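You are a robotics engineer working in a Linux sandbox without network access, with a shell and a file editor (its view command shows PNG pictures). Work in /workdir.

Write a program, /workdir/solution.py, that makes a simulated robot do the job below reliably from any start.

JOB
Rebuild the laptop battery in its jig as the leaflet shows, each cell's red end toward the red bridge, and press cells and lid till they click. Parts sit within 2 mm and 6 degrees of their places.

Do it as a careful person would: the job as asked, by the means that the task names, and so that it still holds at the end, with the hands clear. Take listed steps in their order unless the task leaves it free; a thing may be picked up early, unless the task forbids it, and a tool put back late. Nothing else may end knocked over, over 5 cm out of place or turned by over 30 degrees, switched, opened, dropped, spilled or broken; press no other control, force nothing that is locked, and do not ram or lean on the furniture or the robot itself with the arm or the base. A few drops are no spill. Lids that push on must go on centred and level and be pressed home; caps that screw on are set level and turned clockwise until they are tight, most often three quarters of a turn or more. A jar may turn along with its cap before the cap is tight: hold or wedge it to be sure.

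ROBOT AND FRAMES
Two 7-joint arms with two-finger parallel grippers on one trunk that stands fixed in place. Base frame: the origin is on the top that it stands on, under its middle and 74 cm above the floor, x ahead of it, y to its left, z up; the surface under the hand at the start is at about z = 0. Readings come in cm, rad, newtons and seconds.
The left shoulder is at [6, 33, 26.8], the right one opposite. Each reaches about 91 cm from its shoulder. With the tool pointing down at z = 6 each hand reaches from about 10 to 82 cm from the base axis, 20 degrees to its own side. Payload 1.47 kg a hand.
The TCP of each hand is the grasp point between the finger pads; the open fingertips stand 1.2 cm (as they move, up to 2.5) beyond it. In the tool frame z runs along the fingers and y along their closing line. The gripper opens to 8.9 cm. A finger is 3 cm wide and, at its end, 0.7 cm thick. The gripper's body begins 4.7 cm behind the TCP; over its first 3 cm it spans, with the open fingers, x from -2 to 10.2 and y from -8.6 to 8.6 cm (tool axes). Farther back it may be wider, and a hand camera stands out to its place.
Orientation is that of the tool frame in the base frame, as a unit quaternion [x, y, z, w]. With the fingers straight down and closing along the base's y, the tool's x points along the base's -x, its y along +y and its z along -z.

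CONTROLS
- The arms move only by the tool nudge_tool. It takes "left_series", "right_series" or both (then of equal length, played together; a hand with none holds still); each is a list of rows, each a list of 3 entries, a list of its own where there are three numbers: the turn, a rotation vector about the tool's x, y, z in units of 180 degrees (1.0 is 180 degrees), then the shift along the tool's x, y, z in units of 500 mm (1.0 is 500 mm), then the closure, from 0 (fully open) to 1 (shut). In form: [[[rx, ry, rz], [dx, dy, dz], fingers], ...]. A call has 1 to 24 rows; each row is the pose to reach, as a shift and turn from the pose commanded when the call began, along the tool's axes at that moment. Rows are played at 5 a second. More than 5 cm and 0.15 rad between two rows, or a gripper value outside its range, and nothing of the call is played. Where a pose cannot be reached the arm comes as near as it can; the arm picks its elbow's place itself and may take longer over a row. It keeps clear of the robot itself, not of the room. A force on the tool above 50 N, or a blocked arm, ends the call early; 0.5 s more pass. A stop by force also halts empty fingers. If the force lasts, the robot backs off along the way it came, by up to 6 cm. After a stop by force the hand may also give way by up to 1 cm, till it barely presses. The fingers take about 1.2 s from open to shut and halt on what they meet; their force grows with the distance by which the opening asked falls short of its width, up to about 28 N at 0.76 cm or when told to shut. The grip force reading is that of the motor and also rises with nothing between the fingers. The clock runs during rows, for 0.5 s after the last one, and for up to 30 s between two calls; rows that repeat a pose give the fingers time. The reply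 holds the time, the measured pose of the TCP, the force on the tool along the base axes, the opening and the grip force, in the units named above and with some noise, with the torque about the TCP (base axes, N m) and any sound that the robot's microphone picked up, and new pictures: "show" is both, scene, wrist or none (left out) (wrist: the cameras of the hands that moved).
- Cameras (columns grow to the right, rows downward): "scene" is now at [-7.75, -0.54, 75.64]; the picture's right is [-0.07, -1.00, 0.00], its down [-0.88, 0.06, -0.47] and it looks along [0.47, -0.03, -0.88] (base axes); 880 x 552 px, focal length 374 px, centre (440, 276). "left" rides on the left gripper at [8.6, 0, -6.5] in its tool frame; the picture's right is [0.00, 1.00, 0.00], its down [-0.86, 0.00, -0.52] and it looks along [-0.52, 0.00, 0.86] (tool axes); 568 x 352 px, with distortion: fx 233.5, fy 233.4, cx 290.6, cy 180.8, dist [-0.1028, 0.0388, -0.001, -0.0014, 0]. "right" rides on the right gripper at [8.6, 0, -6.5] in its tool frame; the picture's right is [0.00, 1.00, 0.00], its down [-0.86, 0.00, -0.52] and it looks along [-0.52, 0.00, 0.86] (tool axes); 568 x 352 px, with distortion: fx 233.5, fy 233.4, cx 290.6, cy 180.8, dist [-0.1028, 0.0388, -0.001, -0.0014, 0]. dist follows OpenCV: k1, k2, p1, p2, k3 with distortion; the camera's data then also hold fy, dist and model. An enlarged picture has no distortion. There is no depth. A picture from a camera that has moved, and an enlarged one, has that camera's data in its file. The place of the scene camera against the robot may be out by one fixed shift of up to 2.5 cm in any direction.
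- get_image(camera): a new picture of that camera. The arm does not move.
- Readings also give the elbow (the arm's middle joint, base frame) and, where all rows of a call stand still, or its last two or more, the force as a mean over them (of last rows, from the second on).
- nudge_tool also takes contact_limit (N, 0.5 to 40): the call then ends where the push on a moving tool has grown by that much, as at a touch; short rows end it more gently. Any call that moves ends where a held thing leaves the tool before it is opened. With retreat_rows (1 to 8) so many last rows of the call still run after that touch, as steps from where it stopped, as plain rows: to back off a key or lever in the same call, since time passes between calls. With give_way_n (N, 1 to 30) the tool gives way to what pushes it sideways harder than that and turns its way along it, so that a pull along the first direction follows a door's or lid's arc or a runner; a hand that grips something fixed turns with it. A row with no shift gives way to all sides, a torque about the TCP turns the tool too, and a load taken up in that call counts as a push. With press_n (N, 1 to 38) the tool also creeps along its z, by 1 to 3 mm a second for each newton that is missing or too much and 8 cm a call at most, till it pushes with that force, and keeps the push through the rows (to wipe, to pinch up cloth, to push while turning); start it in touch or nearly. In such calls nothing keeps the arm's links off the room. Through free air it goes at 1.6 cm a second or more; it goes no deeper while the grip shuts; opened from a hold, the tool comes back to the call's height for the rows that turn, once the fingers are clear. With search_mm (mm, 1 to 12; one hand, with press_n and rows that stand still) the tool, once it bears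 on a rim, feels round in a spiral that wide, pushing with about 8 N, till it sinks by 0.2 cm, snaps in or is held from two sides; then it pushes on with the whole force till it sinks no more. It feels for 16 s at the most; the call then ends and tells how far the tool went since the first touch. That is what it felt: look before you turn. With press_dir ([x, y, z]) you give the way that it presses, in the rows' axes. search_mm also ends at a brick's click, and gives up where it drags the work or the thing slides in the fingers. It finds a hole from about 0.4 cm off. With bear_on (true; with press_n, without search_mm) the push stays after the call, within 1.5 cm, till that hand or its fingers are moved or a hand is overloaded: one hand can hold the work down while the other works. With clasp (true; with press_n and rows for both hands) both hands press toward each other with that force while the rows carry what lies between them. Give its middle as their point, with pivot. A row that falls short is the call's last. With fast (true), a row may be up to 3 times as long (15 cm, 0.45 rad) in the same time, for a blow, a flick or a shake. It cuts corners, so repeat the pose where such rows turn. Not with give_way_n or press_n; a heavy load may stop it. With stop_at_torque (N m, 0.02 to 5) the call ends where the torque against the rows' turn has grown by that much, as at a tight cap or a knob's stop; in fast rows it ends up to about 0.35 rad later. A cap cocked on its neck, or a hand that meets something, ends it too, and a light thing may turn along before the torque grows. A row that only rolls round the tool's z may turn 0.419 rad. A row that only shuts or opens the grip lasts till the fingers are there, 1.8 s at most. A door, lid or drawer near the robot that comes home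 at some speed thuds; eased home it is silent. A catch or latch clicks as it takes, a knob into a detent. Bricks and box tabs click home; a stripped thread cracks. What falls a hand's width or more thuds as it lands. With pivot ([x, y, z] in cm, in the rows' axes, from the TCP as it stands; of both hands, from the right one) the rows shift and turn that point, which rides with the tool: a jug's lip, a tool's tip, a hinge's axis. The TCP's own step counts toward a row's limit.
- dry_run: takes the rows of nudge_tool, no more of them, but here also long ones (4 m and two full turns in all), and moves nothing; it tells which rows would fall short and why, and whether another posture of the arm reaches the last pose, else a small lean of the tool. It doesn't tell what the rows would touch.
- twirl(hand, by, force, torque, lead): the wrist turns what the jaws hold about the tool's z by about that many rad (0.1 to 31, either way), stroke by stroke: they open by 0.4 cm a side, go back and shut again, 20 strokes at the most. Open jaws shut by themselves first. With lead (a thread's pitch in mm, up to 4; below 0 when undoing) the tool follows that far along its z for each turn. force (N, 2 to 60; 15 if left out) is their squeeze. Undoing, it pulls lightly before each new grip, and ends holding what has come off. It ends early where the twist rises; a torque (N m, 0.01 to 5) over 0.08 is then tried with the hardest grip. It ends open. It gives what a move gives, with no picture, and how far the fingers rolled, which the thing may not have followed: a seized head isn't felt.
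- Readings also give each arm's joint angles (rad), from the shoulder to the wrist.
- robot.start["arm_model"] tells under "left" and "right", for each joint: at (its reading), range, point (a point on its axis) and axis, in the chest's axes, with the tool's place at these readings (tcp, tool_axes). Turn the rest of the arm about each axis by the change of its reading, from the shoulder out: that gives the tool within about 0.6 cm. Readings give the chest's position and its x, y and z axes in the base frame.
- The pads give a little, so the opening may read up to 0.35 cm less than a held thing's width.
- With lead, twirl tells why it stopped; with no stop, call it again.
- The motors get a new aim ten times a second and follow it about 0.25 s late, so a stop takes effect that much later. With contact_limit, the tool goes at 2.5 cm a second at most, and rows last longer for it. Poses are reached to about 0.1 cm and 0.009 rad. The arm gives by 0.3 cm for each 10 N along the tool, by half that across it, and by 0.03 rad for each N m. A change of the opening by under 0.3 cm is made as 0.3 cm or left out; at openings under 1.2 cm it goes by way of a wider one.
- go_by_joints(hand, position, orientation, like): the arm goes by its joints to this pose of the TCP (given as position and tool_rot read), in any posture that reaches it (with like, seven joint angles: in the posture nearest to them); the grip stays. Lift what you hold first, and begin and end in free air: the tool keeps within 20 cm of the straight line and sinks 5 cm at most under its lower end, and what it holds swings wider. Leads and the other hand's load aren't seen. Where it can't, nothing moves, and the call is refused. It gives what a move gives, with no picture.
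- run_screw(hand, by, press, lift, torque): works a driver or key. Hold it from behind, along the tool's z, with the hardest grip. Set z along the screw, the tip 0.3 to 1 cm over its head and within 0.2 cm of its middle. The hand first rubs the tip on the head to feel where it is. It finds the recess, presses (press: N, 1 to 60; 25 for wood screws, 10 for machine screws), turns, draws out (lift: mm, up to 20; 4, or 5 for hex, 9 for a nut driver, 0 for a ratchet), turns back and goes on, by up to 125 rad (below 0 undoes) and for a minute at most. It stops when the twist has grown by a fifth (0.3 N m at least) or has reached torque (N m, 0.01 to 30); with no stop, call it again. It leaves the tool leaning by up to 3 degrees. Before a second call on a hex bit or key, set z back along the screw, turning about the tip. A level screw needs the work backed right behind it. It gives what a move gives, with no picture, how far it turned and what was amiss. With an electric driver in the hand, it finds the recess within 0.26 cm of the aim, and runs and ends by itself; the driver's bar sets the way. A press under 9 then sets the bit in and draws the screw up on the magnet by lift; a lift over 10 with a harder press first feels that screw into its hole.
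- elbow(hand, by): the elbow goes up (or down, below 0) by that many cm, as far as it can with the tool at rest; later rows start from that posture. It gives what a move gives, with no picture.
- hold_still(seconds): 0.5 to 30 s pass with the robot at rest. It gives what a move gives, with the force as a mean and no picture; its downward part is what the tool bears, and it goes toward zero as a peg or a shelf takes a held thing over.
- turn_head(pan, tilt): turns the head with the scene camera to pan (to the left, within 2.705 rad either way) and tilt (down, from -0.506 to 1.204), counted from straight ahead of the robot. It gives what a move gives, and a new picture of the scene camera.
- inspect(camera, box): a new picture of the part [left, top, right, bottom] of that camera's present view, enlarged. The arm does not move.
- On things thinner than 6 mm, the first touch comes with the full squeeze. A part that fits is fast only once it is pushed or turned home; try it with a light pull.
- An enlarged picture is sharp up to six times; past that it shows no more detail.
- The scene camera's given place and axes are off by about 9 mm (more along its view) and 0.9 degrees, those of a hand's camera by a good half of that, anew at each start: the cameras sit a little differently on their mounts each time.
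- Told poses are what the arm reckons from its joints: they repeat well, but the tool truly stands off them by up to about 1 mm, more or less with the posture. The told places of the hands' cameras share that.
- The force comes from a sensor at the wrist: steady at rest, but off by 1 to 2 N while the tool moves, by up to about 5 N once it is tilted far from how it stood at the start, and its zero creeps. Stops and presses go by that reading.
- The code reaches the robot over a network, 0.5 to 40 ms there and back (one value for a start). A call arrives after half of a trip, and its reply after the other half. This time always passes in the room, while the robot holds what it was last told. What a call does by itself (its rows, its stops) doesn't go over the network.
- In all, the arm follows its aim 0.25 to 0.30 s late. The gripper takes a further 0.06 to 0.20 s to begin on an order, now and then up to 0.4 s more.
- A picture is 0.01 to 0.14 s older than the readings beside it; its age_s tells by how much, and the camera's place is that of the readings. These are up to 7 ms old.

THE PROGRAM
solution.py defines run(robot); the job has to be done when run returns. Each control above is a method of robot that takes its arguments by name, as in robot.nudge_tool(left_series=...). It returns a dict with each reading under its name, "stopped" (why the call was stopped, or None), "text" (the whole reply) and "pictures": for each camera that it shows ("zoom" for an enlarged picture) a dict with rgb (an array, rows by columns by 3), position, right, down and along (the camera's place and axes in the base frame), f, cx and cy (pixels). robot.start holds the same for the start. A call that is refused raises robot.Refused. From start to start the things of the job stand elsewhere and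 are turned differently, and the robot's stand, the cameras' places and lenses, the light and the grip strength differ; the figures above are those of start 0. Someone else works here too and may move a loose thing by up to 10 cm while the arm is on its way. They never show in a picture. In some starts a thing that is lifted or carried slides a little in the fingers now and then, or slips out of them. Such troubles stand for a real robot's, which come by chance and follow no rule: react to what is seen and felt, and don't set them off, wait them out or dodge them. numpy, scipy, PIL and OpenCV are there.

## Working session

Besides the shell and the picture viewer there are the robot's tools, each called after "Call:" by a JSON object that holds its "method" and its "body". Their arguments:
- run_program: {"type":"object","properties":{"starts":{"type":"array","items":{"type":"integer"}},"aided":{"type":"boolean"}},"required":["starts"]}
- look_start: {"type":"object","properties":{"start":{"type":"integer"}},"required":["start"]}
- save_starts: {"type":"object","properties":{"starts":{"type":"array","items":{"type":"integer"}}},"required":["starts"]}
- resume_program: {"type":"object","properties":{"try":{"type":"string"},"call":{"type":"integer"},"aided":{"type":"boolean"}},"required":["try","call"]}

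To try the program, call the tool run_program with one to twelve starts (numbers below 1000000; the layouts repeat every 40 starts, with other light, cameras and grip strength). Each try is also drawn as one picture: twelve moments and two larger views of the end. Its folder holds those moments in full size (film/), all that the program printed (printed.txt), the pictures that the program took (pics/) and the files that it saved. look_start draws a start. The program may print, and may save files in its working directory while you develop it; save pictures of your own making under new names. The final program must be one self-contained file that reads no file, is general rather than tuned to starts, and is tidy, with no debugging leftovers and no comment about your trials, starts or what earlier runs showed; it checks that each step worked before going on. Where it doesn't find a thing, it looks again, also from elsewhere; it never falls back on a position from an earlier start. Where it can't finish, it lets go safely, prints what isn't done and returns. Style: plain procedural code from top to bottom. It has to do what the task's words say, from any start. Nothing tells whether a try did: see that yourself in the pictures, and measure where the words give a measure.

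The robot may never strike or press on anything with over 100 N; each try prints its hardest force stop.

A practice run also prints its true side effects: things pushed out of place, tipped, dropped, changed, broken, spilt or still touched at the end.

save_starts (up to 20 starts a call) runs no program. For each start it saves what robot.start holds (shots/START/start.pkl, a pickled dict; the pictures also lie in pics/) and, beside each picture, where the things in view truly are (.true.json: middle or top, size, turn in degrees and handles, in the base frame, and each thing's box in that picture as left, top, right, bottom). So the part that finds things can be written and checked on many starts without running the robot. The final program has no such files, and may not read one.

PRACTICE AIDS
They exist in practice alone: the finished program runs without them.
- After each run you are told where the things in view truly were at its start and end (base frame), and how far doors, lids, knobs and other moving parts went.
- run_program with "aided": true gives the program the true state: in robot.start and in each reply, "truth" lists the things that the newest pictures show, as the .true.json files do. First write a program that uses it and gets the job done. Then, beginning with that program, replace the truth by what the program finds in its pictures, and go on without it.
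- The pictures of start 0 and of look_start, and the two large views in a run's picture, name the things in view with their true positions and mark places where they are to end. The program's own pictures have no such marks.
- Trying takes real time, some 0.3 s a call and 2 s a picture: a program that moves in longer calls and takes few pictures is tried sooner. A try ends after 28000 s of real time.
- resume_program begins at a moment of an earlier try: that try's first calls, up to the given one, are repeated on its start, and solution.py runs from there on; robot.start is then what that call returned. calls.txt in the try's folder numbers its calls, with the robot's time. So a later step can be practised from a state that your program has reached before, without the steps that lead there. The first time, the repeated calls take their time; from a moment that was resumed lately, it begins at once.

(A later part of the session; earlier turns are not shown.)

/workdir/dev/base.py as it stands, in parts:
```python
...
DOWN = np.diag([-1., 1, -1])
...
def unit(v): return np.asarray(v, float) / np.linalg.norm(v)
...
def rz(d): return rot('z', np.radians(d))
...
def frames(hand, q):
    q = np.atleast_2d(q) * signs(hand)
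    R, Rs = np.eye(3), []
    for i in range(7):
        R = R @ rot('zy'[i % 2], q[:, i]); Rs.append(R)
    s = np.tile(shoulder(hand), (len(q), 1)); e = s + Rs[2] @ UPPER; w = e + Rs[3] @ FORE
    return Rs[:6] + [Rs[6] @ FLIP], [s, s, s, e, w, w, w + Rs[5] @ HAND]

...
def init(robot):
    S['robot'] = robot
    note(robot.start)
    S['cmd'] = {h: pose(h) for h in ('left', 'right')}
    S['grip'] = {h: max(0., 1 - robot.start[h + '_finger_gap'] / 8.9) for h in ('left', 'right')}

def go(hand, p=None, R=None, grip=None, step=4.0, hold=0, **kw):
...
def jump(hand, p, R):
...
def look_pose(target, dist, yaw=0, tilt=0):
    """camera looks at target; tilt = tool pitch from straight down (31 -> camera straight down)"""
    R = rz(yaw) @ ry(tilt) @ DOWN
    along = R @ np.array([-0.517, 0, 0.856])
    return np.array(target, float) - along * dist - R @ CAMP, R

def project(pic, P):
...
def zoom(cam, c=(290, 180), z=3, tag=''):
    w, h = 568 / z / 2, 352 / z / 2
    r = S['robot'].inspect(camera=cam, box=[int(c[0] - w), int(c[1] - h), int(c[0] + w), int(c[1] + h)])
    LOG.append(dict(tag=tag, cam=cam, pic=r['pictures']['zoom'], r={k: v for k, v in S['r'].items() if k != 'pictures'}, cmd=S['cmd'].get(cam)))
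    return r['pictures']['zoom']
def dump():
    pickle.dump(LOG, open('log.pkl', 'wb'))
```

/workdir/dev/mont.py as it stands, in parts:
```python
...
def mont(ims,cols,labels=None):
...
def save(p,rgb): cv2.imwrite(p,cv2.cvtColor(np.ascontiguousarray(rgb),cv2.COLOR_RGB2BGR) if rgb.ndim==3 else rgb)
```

```bash
cd /workdir; python3 - <<'E'
import sys,pickle; sys.path.insert(0,'/workdir/dev')
from base import *; from mont import *
L=pickle.load(open('runs/007_start32/log.pkl','rb'))
for e in L:
    h=e['cam'];r=e['r'];pic=e['pic']
    R=Rot.from_quat(r[h+'_tool_rot']).as_matrix(); p=np.array(r[h+'_position'])
    Rs,P=frames(h,r[h+'_joint angles'])
    print(h,R.T@(pic['position']-p),(R.T@pic['along']).round(4),R.T@pic['right'],'fk',P[6][0]-p,'rot err',np.degrees(Rot.from_matrix(R@e['cmd'][1].T).as_rotvec()).round(2),pic['f'],pic['cx'],pic['cy'],pic['rgb'].shape)
save('view/a.png',mont([cv2.resize(e['pic']['rgb'],None,fx=.7,fy=.7,interpolation=cv2.INTER_AREA) for e in L[:14]+L[28:34]],4,list(range(20))))
E
```

```text
right [ 8.642  0.022 -6.491] [-0.517  0.002  0.856] [ 0.     1.    -0.002] fk [-0.01   0.053  0.082] rot err [0.11 0.18 0.03] 443.6 284.2 176.6 (351, 568, 3)
right [ 8.66   0.017 -6.464] [-0.515 -0.003  0.857] [-0.001  1.     0.003] fk [0.028 0.013 0.039] rot err [-0.11  0.15 -0.03] 443.6 284.2 176.6 (351, 568, 3)
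right [ 8.63  -0.025 -6.46 ] [-0.516 -0.001  0.856] [0.001 1.    0.002] fk [0.069 0.002 0.072] rot err [ 0.    0.   -0.23] 443.6 284.2 176.6 (351, 568, 3)
right [ 8.61  -0.004 -6.46 ] [-0.516 -0.002  0.857] [0.002 1.    0.003] fk [-0.021  0.008 -0.011] rot err [-0.11 -0.   -0.11] 683.9 286.6 179.0 (351, 568, 3)
right [ 8.64 -0.   -6.47] [-0.517 -0.001  0.856] [0.    1.    0.001] fk [-0.015  0.031  0.027] rot err [ 0.11  0.   -0.11] 683.9 286.6 179.0 (351, 568, 3)
right [ 8.638 -0.003 -6.483] [-0.517  0.001  0.856] [ 0.  1. -0.] fk [-0.04   0.026 -0.002] rot err [ 0.24 -0.08 -0.08] 683.9 286.6 179.0 (351, 568, 3)
right [ 8.599 -0.004 -6.498] [-0.515  0.     0.857] [0. 1. 0.] fk [-0.003 -0.057 -0.01 ] rot err [ 0.08  0.08 -0.16] 683.9 286.6 179.0 (351, 568, 3)
right [ 8.606  0.002 -6.488] [-0.515  0.     0.857] [-0.  1. -0.] fk [0.029 0.026 0.074] rot err [-0.11  0.18  0.14] 683.9 286.6 179.0 (351, 568, 3)
right [ 8.638 -0.018 -6.453] [-0.516  0.001  0.856] [ 0.001  1.    -0.001] fk [ 0.015 -0.036 -0.011] rot err [ 0.   -0.22  0.19] 683.9 286.6 179.0 (351, 568, 3)
right [ 8.608  0.042 -6.482] [-0.515 -0.001  0.857] [-0.  1.  0.] fk [-0.044  0.032  0.029] rot err [ 0.   -0.22  0.19] 683.9 286.6 179.0 (351, 568, 3)
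right [ 8.625 -0.025 -6.481] [-0.518  0.001  0.856] [ 0.     1.    -0.002] fk [0.035 0.005 0.057] rot err [0.12 0.1  0.13] 683.9 286.6 179.0 (351, 568, 3)
right [ 8.627 -0.015 -6.501] [-0.517  0.001  0.856] [-0.001  1.    -0.002] fk [-0.015 -0.048  0.02 ] rot err [0.12 0.1  0.13] 683.9 286.6 179.0 (351, 568, 3)
right [ 8.653 -0.004 -6.477] [-0.517 -0.     0.856] [0.002 1.    0.001] fk [-0.023 -0.022 -0.038] rot err [ 0.24 -0.08 -0.16] 683.9 286.6 179.0 (351, 568, 3)
right [ 8.649 -0.007 -6.498] [-0.518 -0.001  0.855] [-0.     1.     0.001] fk [0.046 0.028 0.103] rot err [-0.08 -0.08  0.08] 683.9 286.6 179.0 (351, 568, 3)
left [ 8.654 -0.101 -6.445] [-0.518  0.002  0.855] [ 0.     1.    -0.002] fk [-0.058 -0.003 -0.012] rot err [ 0.04 -0.01 -0.05] 443.6 284.2 176.6 (351, 568, 3)
left [ 8.645  0.12  -6.438] [-0.515 -0.001  0.857] [-0.001  1.     0.001] fk [ 0.043  0.025 -0.029] rot err [0.   0.15 0.  ] 443.6 284.2 176.6 (351, 568, 3)
left [ 8.598  0.118 -6.447] [-0.516 -0.001  0.856] [0.001 1.    0.002] fk [0.031 0.065 0.009] rot err [-0.11  0.11 -0.23] 443.6 284.2 176.6 (351, 568, 3)
left [ 8.648  0.104 -6.468] [-0.516  0.     0.857] [0.001 1.    0.   ] fk [0.056 0.05  0.029] rot err [ 0.46  0.11 -0.23] 683.9 286.6 179.0 (351, 568, 3)
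left [ 8.65  0.12 -6.43] [-0.516 -0.001  0.856] [0.    1.    0.002] fk [ 0.008  0.009 -0.042] rot err [ 0.11 -0.   -0.11] 683.9 286.6 179.0 (351, 568, 3)
left [ 8.732 -0.022 -6.425] [-0.519  0.001  0.855] [ 0.  1. -0.] fk [ 0.002 -0.001 -0.015] rot err [0.16 0.16 0.  ] 683.9 286.6 179.0 (351, 568, 3)
left [ 8.719 -0.051 -6.418] [-0.519 -0.001  0.855] [-0.     1.     0.001] fk [-0.008 -0.018  0.018] rot err [-0.08  0.08  0.  ] 683.9 286.6 179.0 (351, 568, 3)
left [ 8.757  0.003 -6.469] [-0.52  -0.001  0.855] [0.001 1.    0.001] fk [-0.01  -0.005  0.037] rot err [-0.05  0.02 -0.16] 683.9 286.6 179.0 (351, 568, 3)
left [ 8.682 -0.005 -6.385] [-0.519 -0.     0.855] [0. 1. 0.] fk [-0.104 -0.003 -0.059] rot err [-0.08 -0.26 -0.01] 683.9 286.6 179.0 (351, 568, 3)
left [ 8.728 -0.004 -6.335] [-0.52  -0.     0.854] [0. 1. 0.] fk [ 0.021 -0.017  0.037] rot err [-0.33 -0.16  0.04] 683.9 286.6 179.0 (351, 568, 3)
left [ 8.631 -0.117 -6.457] [-0.518  0.001  0.855] [ 0.     1.    -0.001] fk [ 0.027 -0.016  0.047] rot err [ 0.01 -0.11  0.1 ] 683.9 286.6 179.0 (351, 568, 3)
left [ 8.64  -0.139 -6.404] [-0.519  0.003  0.855] [ 0.002  1.    -0.002] fk [-0.01   0.002 -0.016] rot err [-0.22 -0.13 -0.36] 683.9 286.6 179.0 (351, 568, 3)
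left [ 8.529  0.009 -6.438] [-0.514  0.002  0.858] [ 0.001  1.    -0.001] fk [ 0.041 -0.029  0.037] rot err [ 0.08  0.24 -0.16] 683.9 286.6 179.0 (351, 568, 3)
left [ 8.512 -0.004 -6.454] [-0.514  0.002  0.858] [ 0.002  1.    -0.001] fk [-0.009 -0.003  0.006] rot err [-0.16  0.   -0.16] 683.9 286.6 179.0 (351, 568, 3)
left [ 8.71  -0.017 -6.42 ] [-0.518 -0.001  0.855] [-0.     1.     0.001] fk [0.111 0.054 0.057] rot err [0.   0.16 0.16] 434.4 283.8 16.7 (351, 568, 3)
left [ 8.739 -0.046 -6.428] [-0.519  0.     0.855] [-0.  1. -0.] fk [0.004 0.01  0.031] rot err [-0.08 -0.08  0.  ] 434.4 283.8 16.7 (351, 568, 3)
left [ 8.719 -0.049 -6.428] [-0.519  0.001  0.855] [0.001 1.    0.   ] fk [0.048 0.003 0.026] rot err [-0.08 -0.08  0.  ] 434.4 283.8 16.7 (351, 568, 3)
left [ 8.749 -0.019 -6.428] [-0.519 -0.     0.855] [0.001 1.    0.001] fk [ 0.003 -0.015  0.016] rot err [ 0.   -0.   -0.08] 434.4 283.8 16.7 (351, 568, 3)
left [ 8.729 -0.006 -6.408] [-0.519 -0.001  0.855] [-0.     1.     0.001] fk [-0.004 -0.013 -0.037] rot err [-0.08 -0.08  0.  ] 434.4 283.8 16.7 (351, 568, 3)
left [ 8.719 -0.004 -6.408] [-0.519  0.001  0.855] [-0.     1.    -0.001] fk [0.056 0.036 0.032] rot err [ 0.   -0.16  0.  ] 434.4 283.8 16.7 (351, 568, 3)
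left [ 8.748 -0.015 -6.405] [-0.52  -0.001  0.854] [-0.     1.     0.001] fk [-0.05  -0.031 -0.034] rot err [-0.08 -0.08  0.  ] 434.4 283.8 16.7 (351, 568, 3)
left [ 8.748 -0.005 -6.405] [-0.52  -0.001  0.854] [-0.     1.     0.001] fk [-0.004 -0.033  0.002] rot err [0. 0. 0.] 434.4 283.8 16.7 (351, 568, 3)
```

View /workdir/view/a.png

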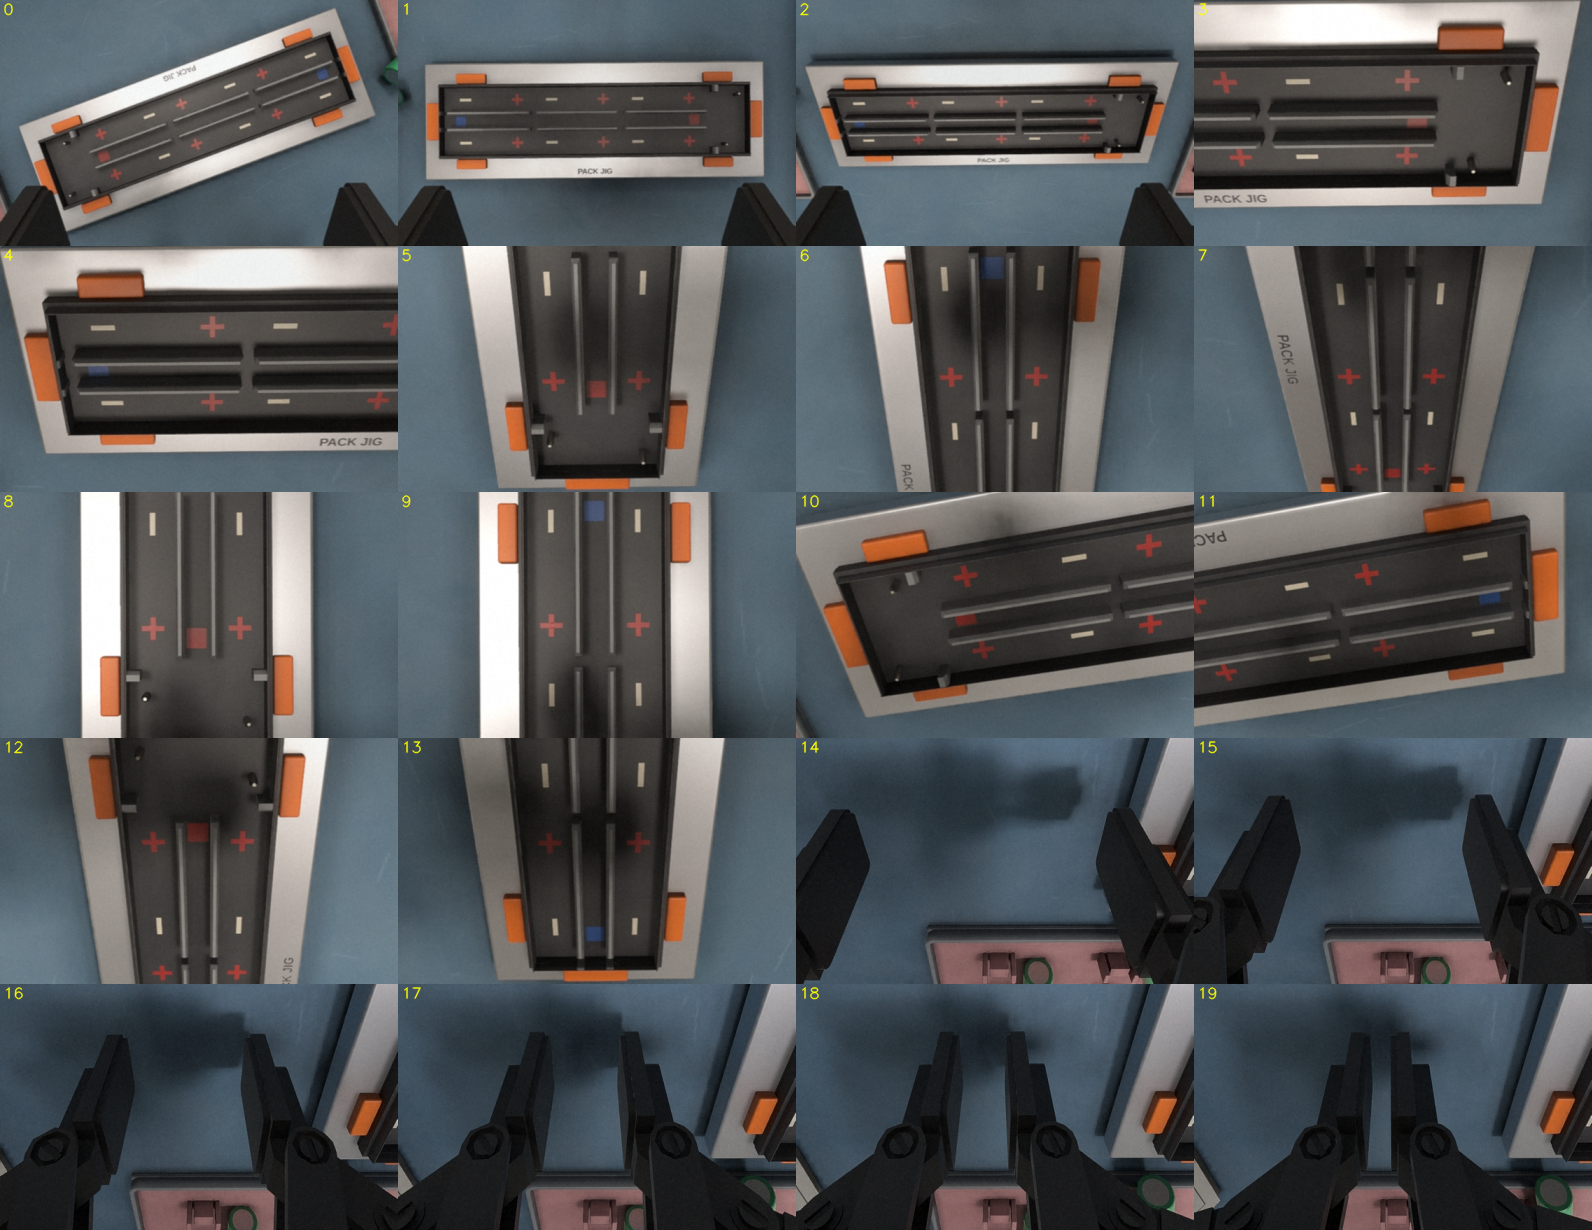

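```bash
cd /workdir; cat > dev/ba.py <<'E'
import sys,pickle; sys.path.insert(0,'/workdir/dev')
from base import *; from mont import *
from scipy.optimize import least_squares
L=pickle.load(open(sys.argv[1],'rb'))
sh=np.array([30.8,4.8,0]); RS=rz(-90)
M=np.array([[u,v,1.55] for u in (7.85,.8,-6.25) for v in (1.72,-1.72)]+[[u,v,1.55] for u in (3.6,-3.45,-10.5) for v in (1.72,-1.72)])
def cam(pic,x):
    R=np.stack([pic['right'],pic['down'],pic['along']],1); R=Rot.from_matrix(R).as_matrix()
    p=pic['position']+R@x[:3]; R=R@Rot.from_rotvec(x[3:6]/10).as_matrix()
    return dict(pic,position=p,right=R[:,0],down=R[:,1],along=R[:,2])
def detect(pic,x,M,rad):
    out=[]
    c=cam(pic,x); g=np.arange(-1.5,1.501,.02); U,V=np.meshgrid(g,g)
    for k,m in enumerate(M):
        P=(np.stack([U+m[0],V+m[1],0*U+m[2]],-1).reshape(-1,3))@RS.T+sh
        uv=project(c,P).reshape(len(g),len(g),2).astype(np.float32)-.5
        im=cv2.remap(pic['rgb'].astype(np.float32),uv[...,0],uv[...,1],cv2.INTER_LINEAR)
        if k<6: f=(im[...,0]-im[...,1]); mk=f>20
        else: f=im[...,0]*1.; mk=(f>120)&(im[...,0]-im[...,2]>5)&(im[...,0]-im[...,1]<30)
        n,lab,st,ce=cv2.connectedComponentsWithStats(mk.astype(np.uint8))
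        for i in range(1,n):
            a=st[i,4]*.0004; w,h=st[i,2]*.02,st[i,3]*.02
            if np.hypot(*(ce[i]*.02-1.5))>rad or a<.1 or a>.6: continue
            near=cv2.dilate((lab==i).astype(np.uint8),np.ones((9,9)))>0
            lo=np.percentile(f[near&(lab!=i)],20); hi=np.median(f[lab==i]); wt=np.clip((f-lo)/(hi-lo)*2-.5,0,1)*near
            cx,cy=(wt*U).sum()/wt.sum(),(wt*V).sum()/wt.sum()
            ok=(abs(w-.9)<.13 and abs(h-.9)<.13) if k<6 else (abs(w-.9)<.15 and h<.35)
            if ok: out.append((k,project(c,RS@(m+[cx,cy,0])+sh)[0],wt.sum()*.0004,w,h))
    return out
for hand in ('right','left'):
  for mode in ('cam','tcp','tcppos'):
    E=[dict(e) for e in L if e['cam']==hand and e['tag']=='']
    if mode!='cam':
        for e in E:
            R=Rot.from_quat(e['r'][hand+'_tool_rot']).as_matrix(); a=np.array([-.5168,0,.8561])
            if mode=='tcp': e['pic']=dict(e['pic'],position=e['r'][hand+'_position']+R@[8.63,0,-6.48],along=R@a,right=R[:,1],down=R@[-a[2],0,a[0]])
            else:
                Rc=np.stack([e['pic']['right'],e['pic']['down'],e['pic']['along']],1); R=Rc@np.array([[0,1,0],[-a[2],0,a[0]],a])
                e['pic']=dict(e['pic'],position=e['r'][hand+'_position']+R@[8.63,0,-6.48])
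    x=np.r_[np.zeros(6),M.ravel()]
    for it in range(3):
        obs=[detect(e['pic'],x,x[6:].reshape(-1,3),.9) for e in E]
        def res(x):
            m=x[6:].reshape(-1,3)@RS.T+sh
            return np.concatenate([(project(cam(e['pic'],x),m[[o[0] for o in ob]])-[o[1] for o in ob]).ravel()*20/e['pic']['f']*10 for e,ob in zip(E,obs) if ob])
        r=least_squares(res,x,loss='soft_l1',f_scale=.2); x=r.x
    print(hand,mode,'n',len(r.fun)//2,'rms mm',r.fun.std(),x[:6])
    if mode=='cam':
        print(x[6:].reshape(-1,3).T); print(np.median([o[2:] for ob in obs for o in ob if o[0]<6],0),np.median([o[2:] for ob in obs for o in ob if o[0]>=6],0))
    m=x[6:].reshape(-1,3)@RS.T+sh
    if mode!='tcp':
      for e,ob in zip(E,obs):
        if ob:
            d=(project(cam(e['pic'],x),m[[o[0] for o in ob]])-[o[1] for o in ob])*20/e['pic']['f']*10
            print('   ',len(ob),d.mean(0),d.std(0))
E
python3 dev/ba.py runs/007_start32/log.pkl
```

```text
right cam n 81 rms mm 0.131144284181562 [0.102 0.345 0.621 0.015 0.011 0.09 ]
[[  7.664   7.667   0.662   0.663  -6.335  -6.335   3.453   3.454  -3.545  -3.538 -10.537 -10.546]
 [  1.778  -1.726   1.765  -1.734   1.775  -1.736   1.774  -1.728   1.772  -1.73    1.778  -1.732]
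 [  1.665   1.659   1.69    1.66    1.683   1.678   1.661   1.655   1.677   1.671   1.708   1.686]]
[0.385 0.98  0.98 ] [0.212 0.94  0.24 ]
    6 [-0.278 -0.049] [0.03  0.031]
    11 [0.034 0.1  ] [0.043 0.033]
    7 [ 0.107 -0.105] [0.077 0.037]
    6 [-0.021 -0.167] [0.067 0.066]
    7 [-0.125  0.077] [0.063 0.019]
    4 [0.036 0.054] [0.029 0.025]
    5 [0.171 0.011] [0.053 0.031]
    4 [0.342 0.097] [0.054 0.04 ]
    4 [-0.103  0.023] [0.006 0.05 ]
    6 [-0.198 -0.101] [0.053 0.091]
    6 [ 0.137 -0.073] [0.05  0.036]
    6 [0.016 0.099] [0.054 0.057]
    4 [0.046 0.058] [0.047 0.038]
    5 [-0.065 -0.085] [0.039 0.083]
right tcp n 82 rms mm 0.10472513314168015 [0.112 0.399 0.638 0.047 0.002 0.087]
right tcppos n 82 rms mm 0.08380961692652905 [0.099 0.362 0.646 0.031 0.011 0.084]
    6 [-0.042  0.024] [0.018 0.016]
    11 [0.005 0.017] [0.042 0.044]
    7 [ 0.    -0.075] [0.013 0.043]
    6 [-0.014 -0.103] [0.032 0.049]
    7 [-0.134  0.057] [0.034 0.051]
    4 [0.018 0.016] [0.047 0.016]
    5 [0.001 0.067] [0.031 0.037]
    5 [0.207 0.08 ] [0.042 0.078]
    4 [-0.184 -0.053] [0.036 0.014]
    6 [0.007 0.012] [0.036 0.059]
    6 [0.026 0.   ] [0.016 0.094]
    6 [-0.018  0.016] [0.02 0.04]
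    4 [ 0.177 -0.062] [0.044 0.012]
    5 [ 0.04  -0.024] [0.057 0.047]
left cam n 98 rms mm 0.31199552262255553 [ 0.41   0.118 -0.451 -0.006  0.056  0.034]
[[  7.714   7.705   0.72    0.717  -6.307  -6.308   3.512   3.52   -3.5    -3.498 -10.518 -10.519]
 [  1.731  -1.782   1.717  -1.796   1.718  -1.795   1.72   -1.795   1.715  -1.795   1.718  -1.799]
 [  1.389   1.379   1.377   1.385   1.386   1.398   1.381   1.377   1.373   1.382   1.405   1.402]]
[0.373 0.97  0.96 ] [0.2  0.92 0.22]
    11 [ 0.011 -0.   ] [0.022 0.04 ]
    12 [0.215 0.369] [0.061 0.043]
    11 [-0.237 -0.108] [0.082 0.042]
    6 [-0.124 -0.069] [0.112 0.038]
    8 [-0.155  0.093] [0.033 0.05 ]
    6 [-0.245 -0.221] [0.072 0.163]
    6 [ 0.291 -0.07 ] [0.058 0.044]
    6 [-0.513  0.109] [0.049 0.139]
    3 [ 0.252 -1.253] [0.046 0.057]
    6 [-0.033 -0.242] [0.064 0.085]
    6 [ 0.898 -0.165] [0.322 0.111]
    8 [-0.036  0.086] [0.218 0.027]
    4 [0.029 0.348] [0.063 0.129]
    5 [0.194 0.036] [0.027 0.021]
left tcp n 98 rms mm 0.2103719919749528 [ 0.358 -0.015 -0.364 -0.051  0.086  0.031]
left tcppos n 97 rms mm 0.22461684513855817 [ 0.377 -0.027 -0.376 -0.056  0.074  0.033]
    11 [ 0.019 -0.028] [0.029 0.052]
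    12 [0.184 0.205] [0.071 0.045]
    11 [-0.201 -0.005] [0.076 0.024]
    6 [-0.046 -0.058] [0.056 0.024]
    8 [-0.026  0.028] [0.045 0.055]
    6 [-0.234 -0.28 ] [0.056 0.199]
    6 [-0.094  0.1  ] [0.045 0.128]
    6 [-0.26   0.052] [0.081 0.145]
    3 [ 0.41  -0.655] [0.064 0.017]
    6 [ 0.114 -0.088] [0.066 0.071]
    6 [ 0.761 -0.048] [0.269 0.123]
    7 [-0.06  -0.015] [0.062 0.042]
    4 [0.057 0.114] [0.061 0.101]
    5 [ 0.098 -0.018] [0.033 0.066]
```

```bash
cd /workdir; cat > dev/meas.py <<'E'
import sys,pickle,glob,json; sys.path.insert(0,'/workdir/dev')
from base import *; from mont import *
from scipy.optimize import least_squares
def load(f):
    d=json.load(open(f.replace('.png','.json'))); d={k:(np.array(v) if isinstance(v,list) else v) for k,v in d.items()}
    d['rgb']=cv2.imread(f)[...,::-1].copy(); return d
def cam(pic,x):
    R=np.stack([pic['right'],pic['down'],pic['along']],1); R=Rot.from_matrix(R).as_matrix()
    p=pic['position']+R@x[:3]; R=R@Rot.from_rotvec(x[3:6]/10).as_matrix()
    return dict(pic,position=p,right=R[:,0],down=R[:,1],along=R[:,2])
RS=rz(-90)
M=np.array([[u,v,1.55] for u in (7.7,.7,-6.3) for v in (1.75,-1.75)]+[[u,v,1.55] for u in (3.5,-3.5,-10.5) for v in (1.75,-1.75)])
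def detect(c,o,R,rad):
    out=[]
    g=np.arange(-1.5,1.501,.02); U,V=np.meshgrid(g,g)
    for k,m in enumerate(M):
        P=(np.stack([U+m[0],V+m[1],0*U+m[2]],-1).reshape(-1,3))@R.T+o
        uv=project(c,P).reshape(len(g),len(g),2).astype(np.float32)-.5
        im=cv2.remap(c['rgb'].astype(np.float32),uv[...,0],uv[...,1],cv2.INTER_LINEAR)
        if k<6: f=(im[...,0]-im[...,1]); mk=f>20
        else: f=im[...,0]*1.; mk=(f>120)&(im[...,0]-im[...,2]>5)&(im[...,0]-im[...,1]<30)
        n,lab,st,ce=cv2.connectedComponentsWithStats(mk.astype(np.uint8))
        for i in range(1,n):
            a=st[i,4]*.0004; w,h=st[i,2]*.02,st[i,3]*.02
            if np.hypot(*(ce[i]*.02-1.5))>rad or a<.1 or a>.6: continue
            near=cv2.dilate((lab==i).astype(np.uint8),np.ones((9,9)))>0
            lo=np.percentile(f[near&(lab!=i)],20); hi=np.median(f[lab==i]); wt=np.clip((f-lo)/(hi-lo)*2-.5,0,1)*near
            cx,cy=(wt*U).sum()/wt.sum(),(wt*V).sum()/wt.sum()
            ok=(abs(w-.92)<.1 and abs(h-.92)<.1) if k<6 else (abs(w-.9)<.15 and .17<h<.35)
            if ok: out.append((k,project(c,R@(m+[cx,cy,0])+o)[0]))
    return out
def rect(c,o,R,ur,vr,z,res=.01,grid=.5,gain=1):
    U,V=np.meshgrid(np.arange(*ur,res),np.arange(vr[1],vr[0],-res))
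    uv=project(c,np.stack([U,V,0*U+z],-1).reshape(-1,3)@R.T+o).reshape(U.shape+(2,)).astype(np.float32)-.5
    im=cv2.remap(c['rgb'],uv[...,0],uv[...,1],cv2.INTER_CUBIC)
    im=(255*(im/255.)**(1/gain)).astype(np.uint8)
    for u in np.arange(np.ceil(ur[0]/grid)*grid,ur[1],grid):
        x=int(round((u-ur[0])/res)); im[::6,x]=(0,255,255); cv2.putText(im,f'{u:g}',(x+2,im.shape[0]-4),0,.35,(0,255,255),1)
    for v in np.arange(np.ceil(vr[0]/grid)*grid+grid*0,vr[1],grid):
        y=min(im.shape[0]-1,int(round((vr[1]-v)/res))); im[y,::6]=(0,255,255); cv2.putText(im,f'{v:g}',(2,y-2),0,.35,(0,255,255),1)
    return im
def tri(obs):
    A=[];b=[]
    for c,uv in obs:
        d=unit(c['along']+c['right']*(uv[0]-c['cx'])/c['f']+c['down']*(uv[1]-c['cy'])/c['f']); P=np.eye(3)-np.outer(d,d); A.append(P); b.append(P@c['position'])
    A=np.vstack(A);b=np.concatenate(b); x=np.linalg.lstsq(A,b,rcond=None)[0]; return x,abs(A@x-b).max()
if __name__=='__main__':
    P=[load(f) for f in sorted(glob.glob('runs/005_start3/pics/*zoom.png'))[:12]]
    x=np.r_[np.zeros(6),30.8,-.2,0,-90]
    for it in range(3):
        obs=[detect(cam(p,x),x[6:9],rz(x[9]),.9) for p in P]
        def res(x):
            m=M@rz(x[9]).T+x[6:9]
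            return np.concatenate([(project(cam(p,x),m[[o[0] for o in ob]])-[o[1] for o in ob]).ravel()*200/p['f'] for p,ob in zip(P,obs) if ob])
        r=least_squares(res,x,loss='soft_l1',f_scale=.2); x=r.x
    print(x,r.fun.std(),[len(o) for o in obs])
    C=[]
    for p,ob in zip(P,obs):
        m=M@rz(x[9]).T+x[6:9]
        f=lambda d: np.r_[(project(cam(p,x[:6]+np.r_[d,0,0,0]),m[[o[0] for o in ob]])-[o[1] for o in ob]).ravel()*200/p['f'],d]
        d=least_squares(f,np.zeros(3)).x; print(d); C.append(cam(p,x[:6]+np.r_[d,0,0,0]))
    pickle.dump((x,C),open('dev/cal3.pkl','wb'))
    o,R=x[6:9],rz(x[9])
    save('view/a.png',np.vstack([np.hstack([rect(C[1],o,R,(7,14.2),(-3.8,3.8),z,gain=1.6) for z in (1.55,2.6)]),np.hstack([rect(C[4],o,R,(-14.2,-7),(-3.8,3.8),2.6,gain=1.6)[:,:720],rect(C[3],o,R,(-7,.2),(-3.8,3.8),2.6,gain=1.6)[:,:720]])]))
E
python3 dev/meas.py
```

```text
[ -0.101   0.198   0.097   0.005  -0.029  -0.084  30.843  -0.067   0.154 -89.875] 0.20395213718107033 [12, 4, 6, 6, 6, 5, 4, 4, 2, 4, 4, 4]
[-0.002 -0.001 -0.006]
[ 0.021 -0.005  0.033]
[ 0.026  0.029 -0.003]
[ 0.018 -0.007 -0.018]
[ 0.009 -0.006 -0.023]
[-0.03   0.014 -0.067]
[-0.03  -0.002  0.059]
[-0.029 -0.005  0.051]
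[-0.033 -0.027  0.082]
[0.01  0.027 0.142]
[-0.01   0.006  0.132]
[ 0.006 -0.036  0.167]
```

View /workdir/view/a.png

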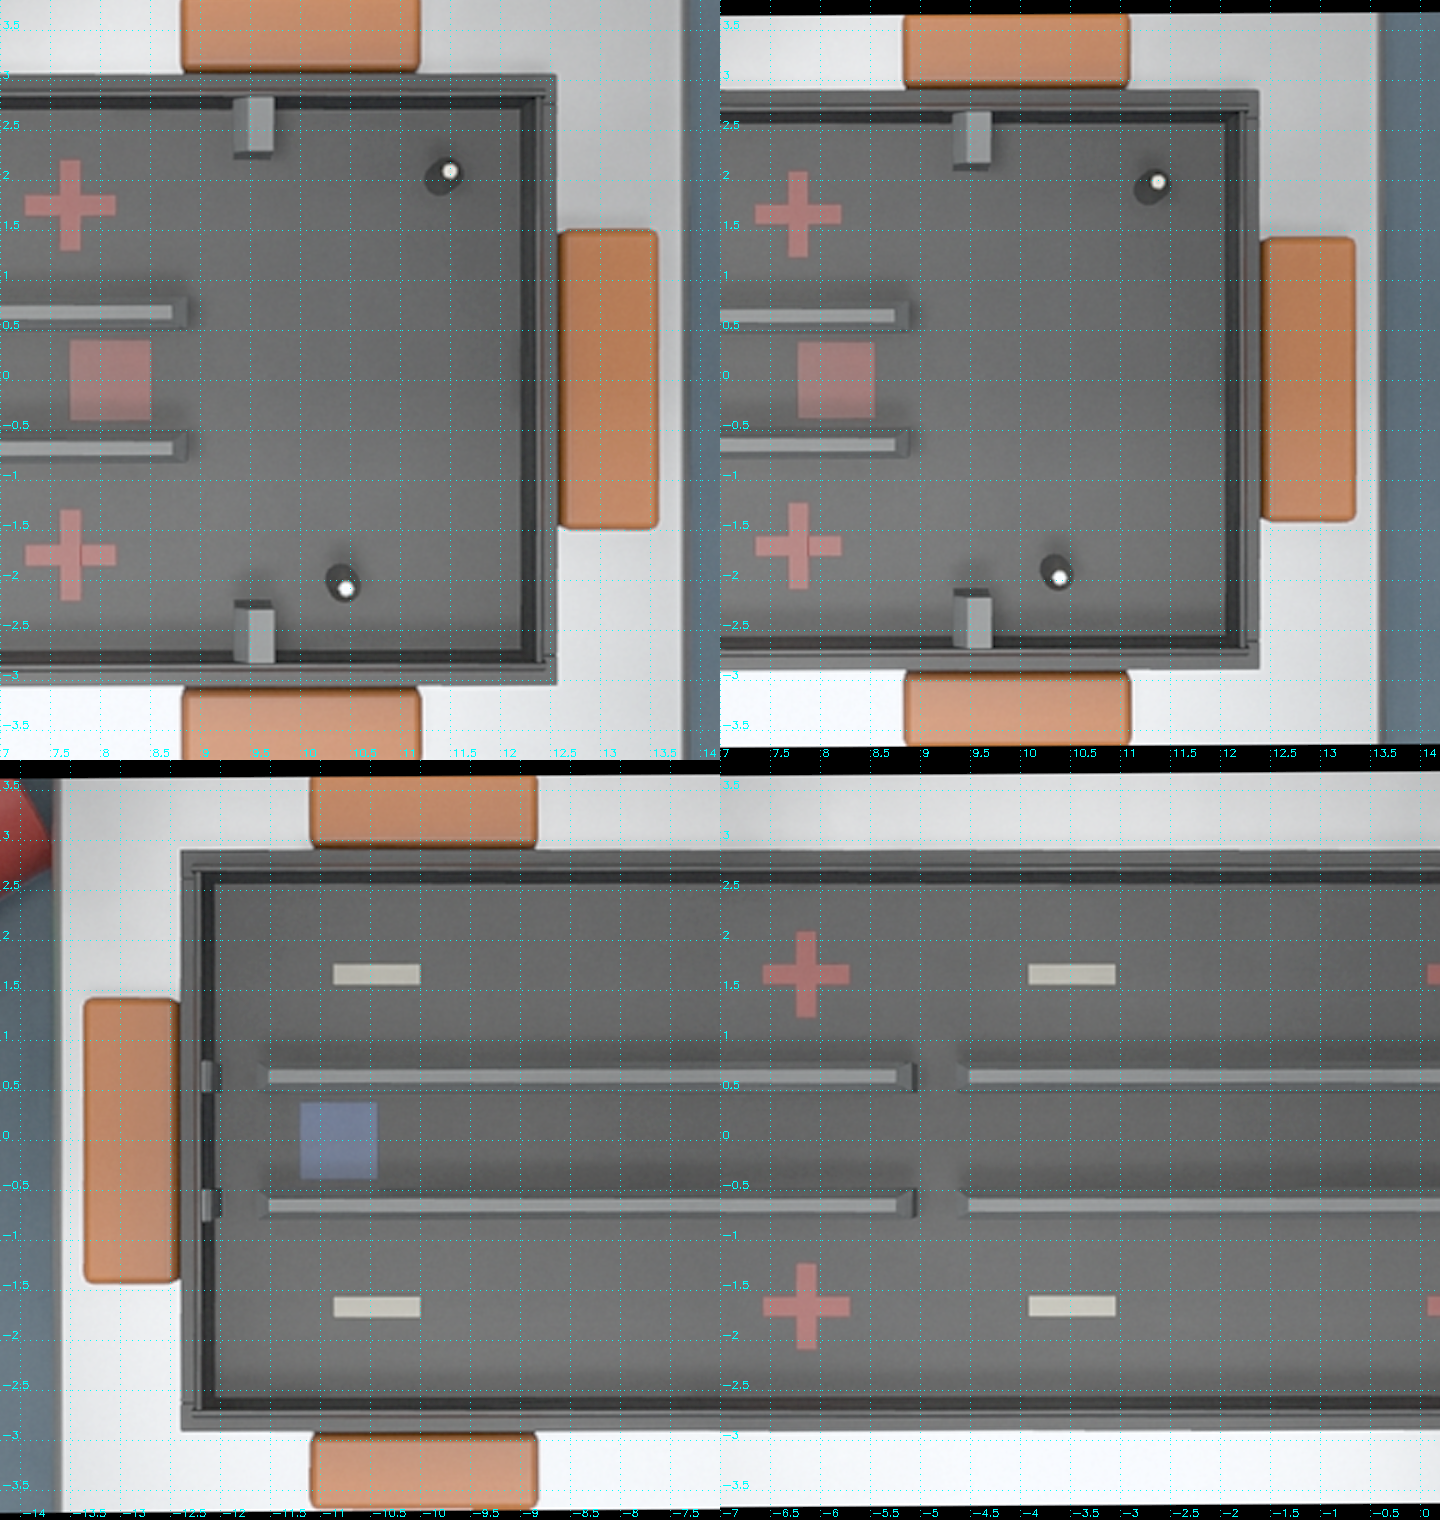

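```bash
cd /workdir; python3 - <<'E'
import sys; sys.path.insert(0,'dev')
from meas import *
x,C=pickle.load(open('dev/cal3.pkl','rb')); o,R=x[6:9],rz(x[9])
# vertical planes: coordinates (u,z) at v=const ; (v,z) at u=const
def vert_u(c,v,ur,zr): return rect(c,o,R@np.array([[1,0,0],[0,0,-1],[0,1,0]]),ur,zr,-v,gain=2.2,res=.008)
def vert_v(c,u,vr,zr): return rect(c,o,R@np.array([[0,0,1],[1,0,0],[0,1,0]]),vr,zr,u,gain=2.2,res=.008)
ims=[vert_u(C[8],2.0,(7,14),(1,3.5)),vert_u(C[8],-.8,(7,14),(1,3.5)),vert_u(C[8],-3,(7,14),(1,3.5)),vert_u(C[8],-4,(7,14),(1,3.5)),
vert_v(C[9],12.5,(-3.5,3.5),(1,3.5)),vert_v(C[9],9.73,(-3.5,3.5),(1,3.5)),vert_v(C[9],8.87,(-3.5,3.5),(1,3.5)),vert_v(C[11],-12.2,(-3.5,3.5),(1,3.5)),vert_u(C[5],-.8,(-14,-7),(1,3.5)),vert_u(C[6],-.8,(-7,0),(1,3.5))]
save('view/a.png',mont(ims,2,['v=2','v=-.8','v=-3','v=-4','u=12.5','u=9.73','u=8.87','u=-12.2','v=-.8','v=-.8']))
E
```

```text
(no output)
```

View /workdir/view/a.png

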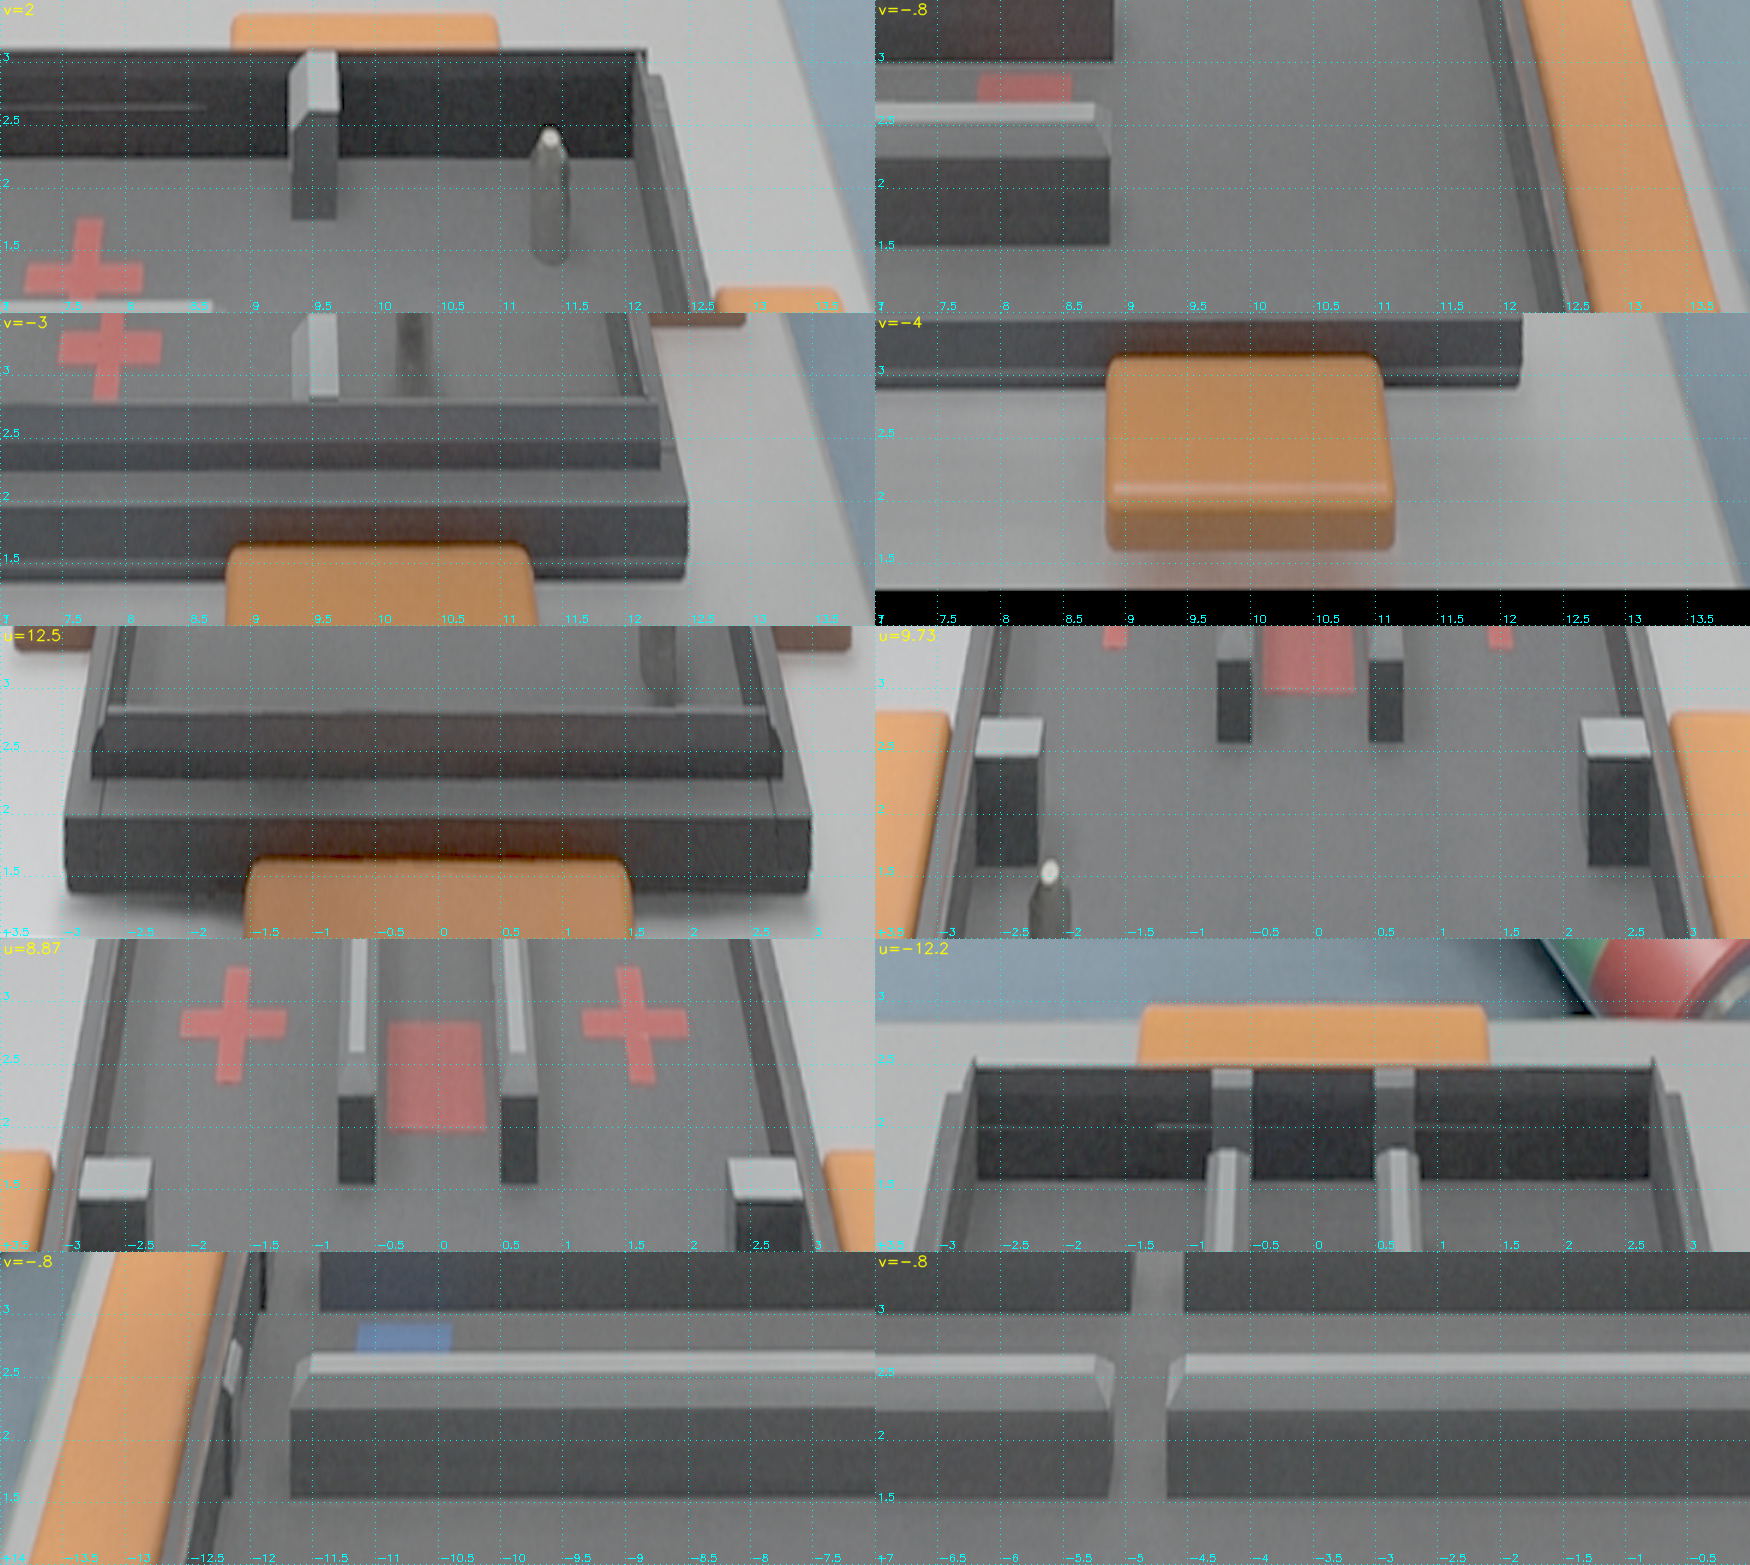

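```bash
cd /workdir; python3 - <<'E'
import json
for t in json.load(open('shots/4/pics/000_scene.true.json'))['things']: print(t['name'],t['centre'],t['yaw'])
E
cat dev/base.py > solution.py; cat >> solution.py <<'E'
def run(robot):
    init(robot)
    sh=np.array([30.8,-5.2,1.6]); hand='right'
    jump('left',[42,25,22],rz(90)@DOWN)
    for dy,d,yaw,tilt,z in [(0,26,-20,31,2),(0,26,-180,31,2),(0,26,-180,0,2),(0,20,-90,-15,3),(0,20,-90,31,3),(0,22,-270,0,3)]:
        jump(hand,*look_pose(sh+[0,dy,0],d,yaw,tilt)); zoom(hand,z=z)
    b=[46.9,-26,2.4]
    for tgt,d,yaw,tilt,z,tag in [(b,18,-90,31,6,'board'),(b,18,-90,-15,6,'board'),(b,18,-10,-15,6,'board'),([36.4,-36.4,2.3],27,-90,31,2,'lid'),([46,-36.4,2.3],20,-90,31,4,'lid'),([27,-36.4,2.3],20,-90,31,4,'lid'),([46,-36.4,2.3],20,-90,-10,4,'lid'),
        ([40,-26.6,1.6],18,-10,-15,6,'bridge'),([40,-26.6,1.6],18,-90,31,6,'bridge'),([40,-26.6,1.6],18,-90,-15,6,'bridge'),
        ([14,24,.9],18,-90,31,5,'cell'),([14,24,.9],18,-60,0,5,'cell'),([14,24,.9],18,-20,0,5,'cell')]:
        try: jump(hand,*look_pose(tgt,d,yaw,tilt))
        except Exception as e: print(e); continue
        zoom(hand,z=z,tag=tag)
    jump(hand,[30,-10,14],rz(-90)@DOWN)
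    jump(hand,[35.2,-26.7,10],rz(-90)@DOWN)
    go(hand,[35.2,-26.7,6],grip=.8,hold=3); zoom(hand,c=(290,240),z=3,tag='hand')
    go(hand,[35.2,-26.7,4.1],step=.5,contact_limit=3); zoom(hand,c=(290,240),z=3,tag='hand')
    print(go(hand,grip=1)['text']); zoom(hand,c=(290,240),z=3,tag='hand')
    print(go(hand,[35.2,-26.7,10],step=1)['text']); zoom(hand,c=(290,230),z=4,tag='hand')
    jump(hand,[30.8,-7.3,8],rz(-180)@DOWN); zoom(hand,c=(290,230),z=4,tag='hand'); zoom(hand,c=(284,176),z=1.01,tag='hand')
    jump('left',*look_pose([30.8,-7.3,6],20,270,-25)); zoom('left',z=5,tag='hand')
    dump()
E
```

```text
protection board [46.9, -26.0, 2.6] 0.0
blue contact bridge [25.6, -26.7, 1.6] 0.0
white contact bridge [30.4, -26.7, 1.6] 0.0
white contact bridge [35.2, -26.7, 1.6] 0.0
red contact bridge [40.0, -26.7, 1.6] 0.0
round cell [29.7, 21.6, 1.5] 87.0
round cell [22.4, 14.8, 1.9] -80.0
round cell [13.6, 24.3, 0.9] -57.0
round cell [47.7, 39.7, 0.9] -21.0
round cell [47.9, 18.9, 0.9] 95.0
round cell [39.0, 15.3, 1.7] -107.0
battery lid [36.4, -36.4, 1.5] 0.0
pack parts tray [36.4, -31.9, 0.8] -90.0
battery shell [30.8, -5.2, 2.0] -90.0
cell tray [33.8, 21.8, 1.0] -90.0
pack jig [30.8, -5.2, 1.0] -90.0
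```

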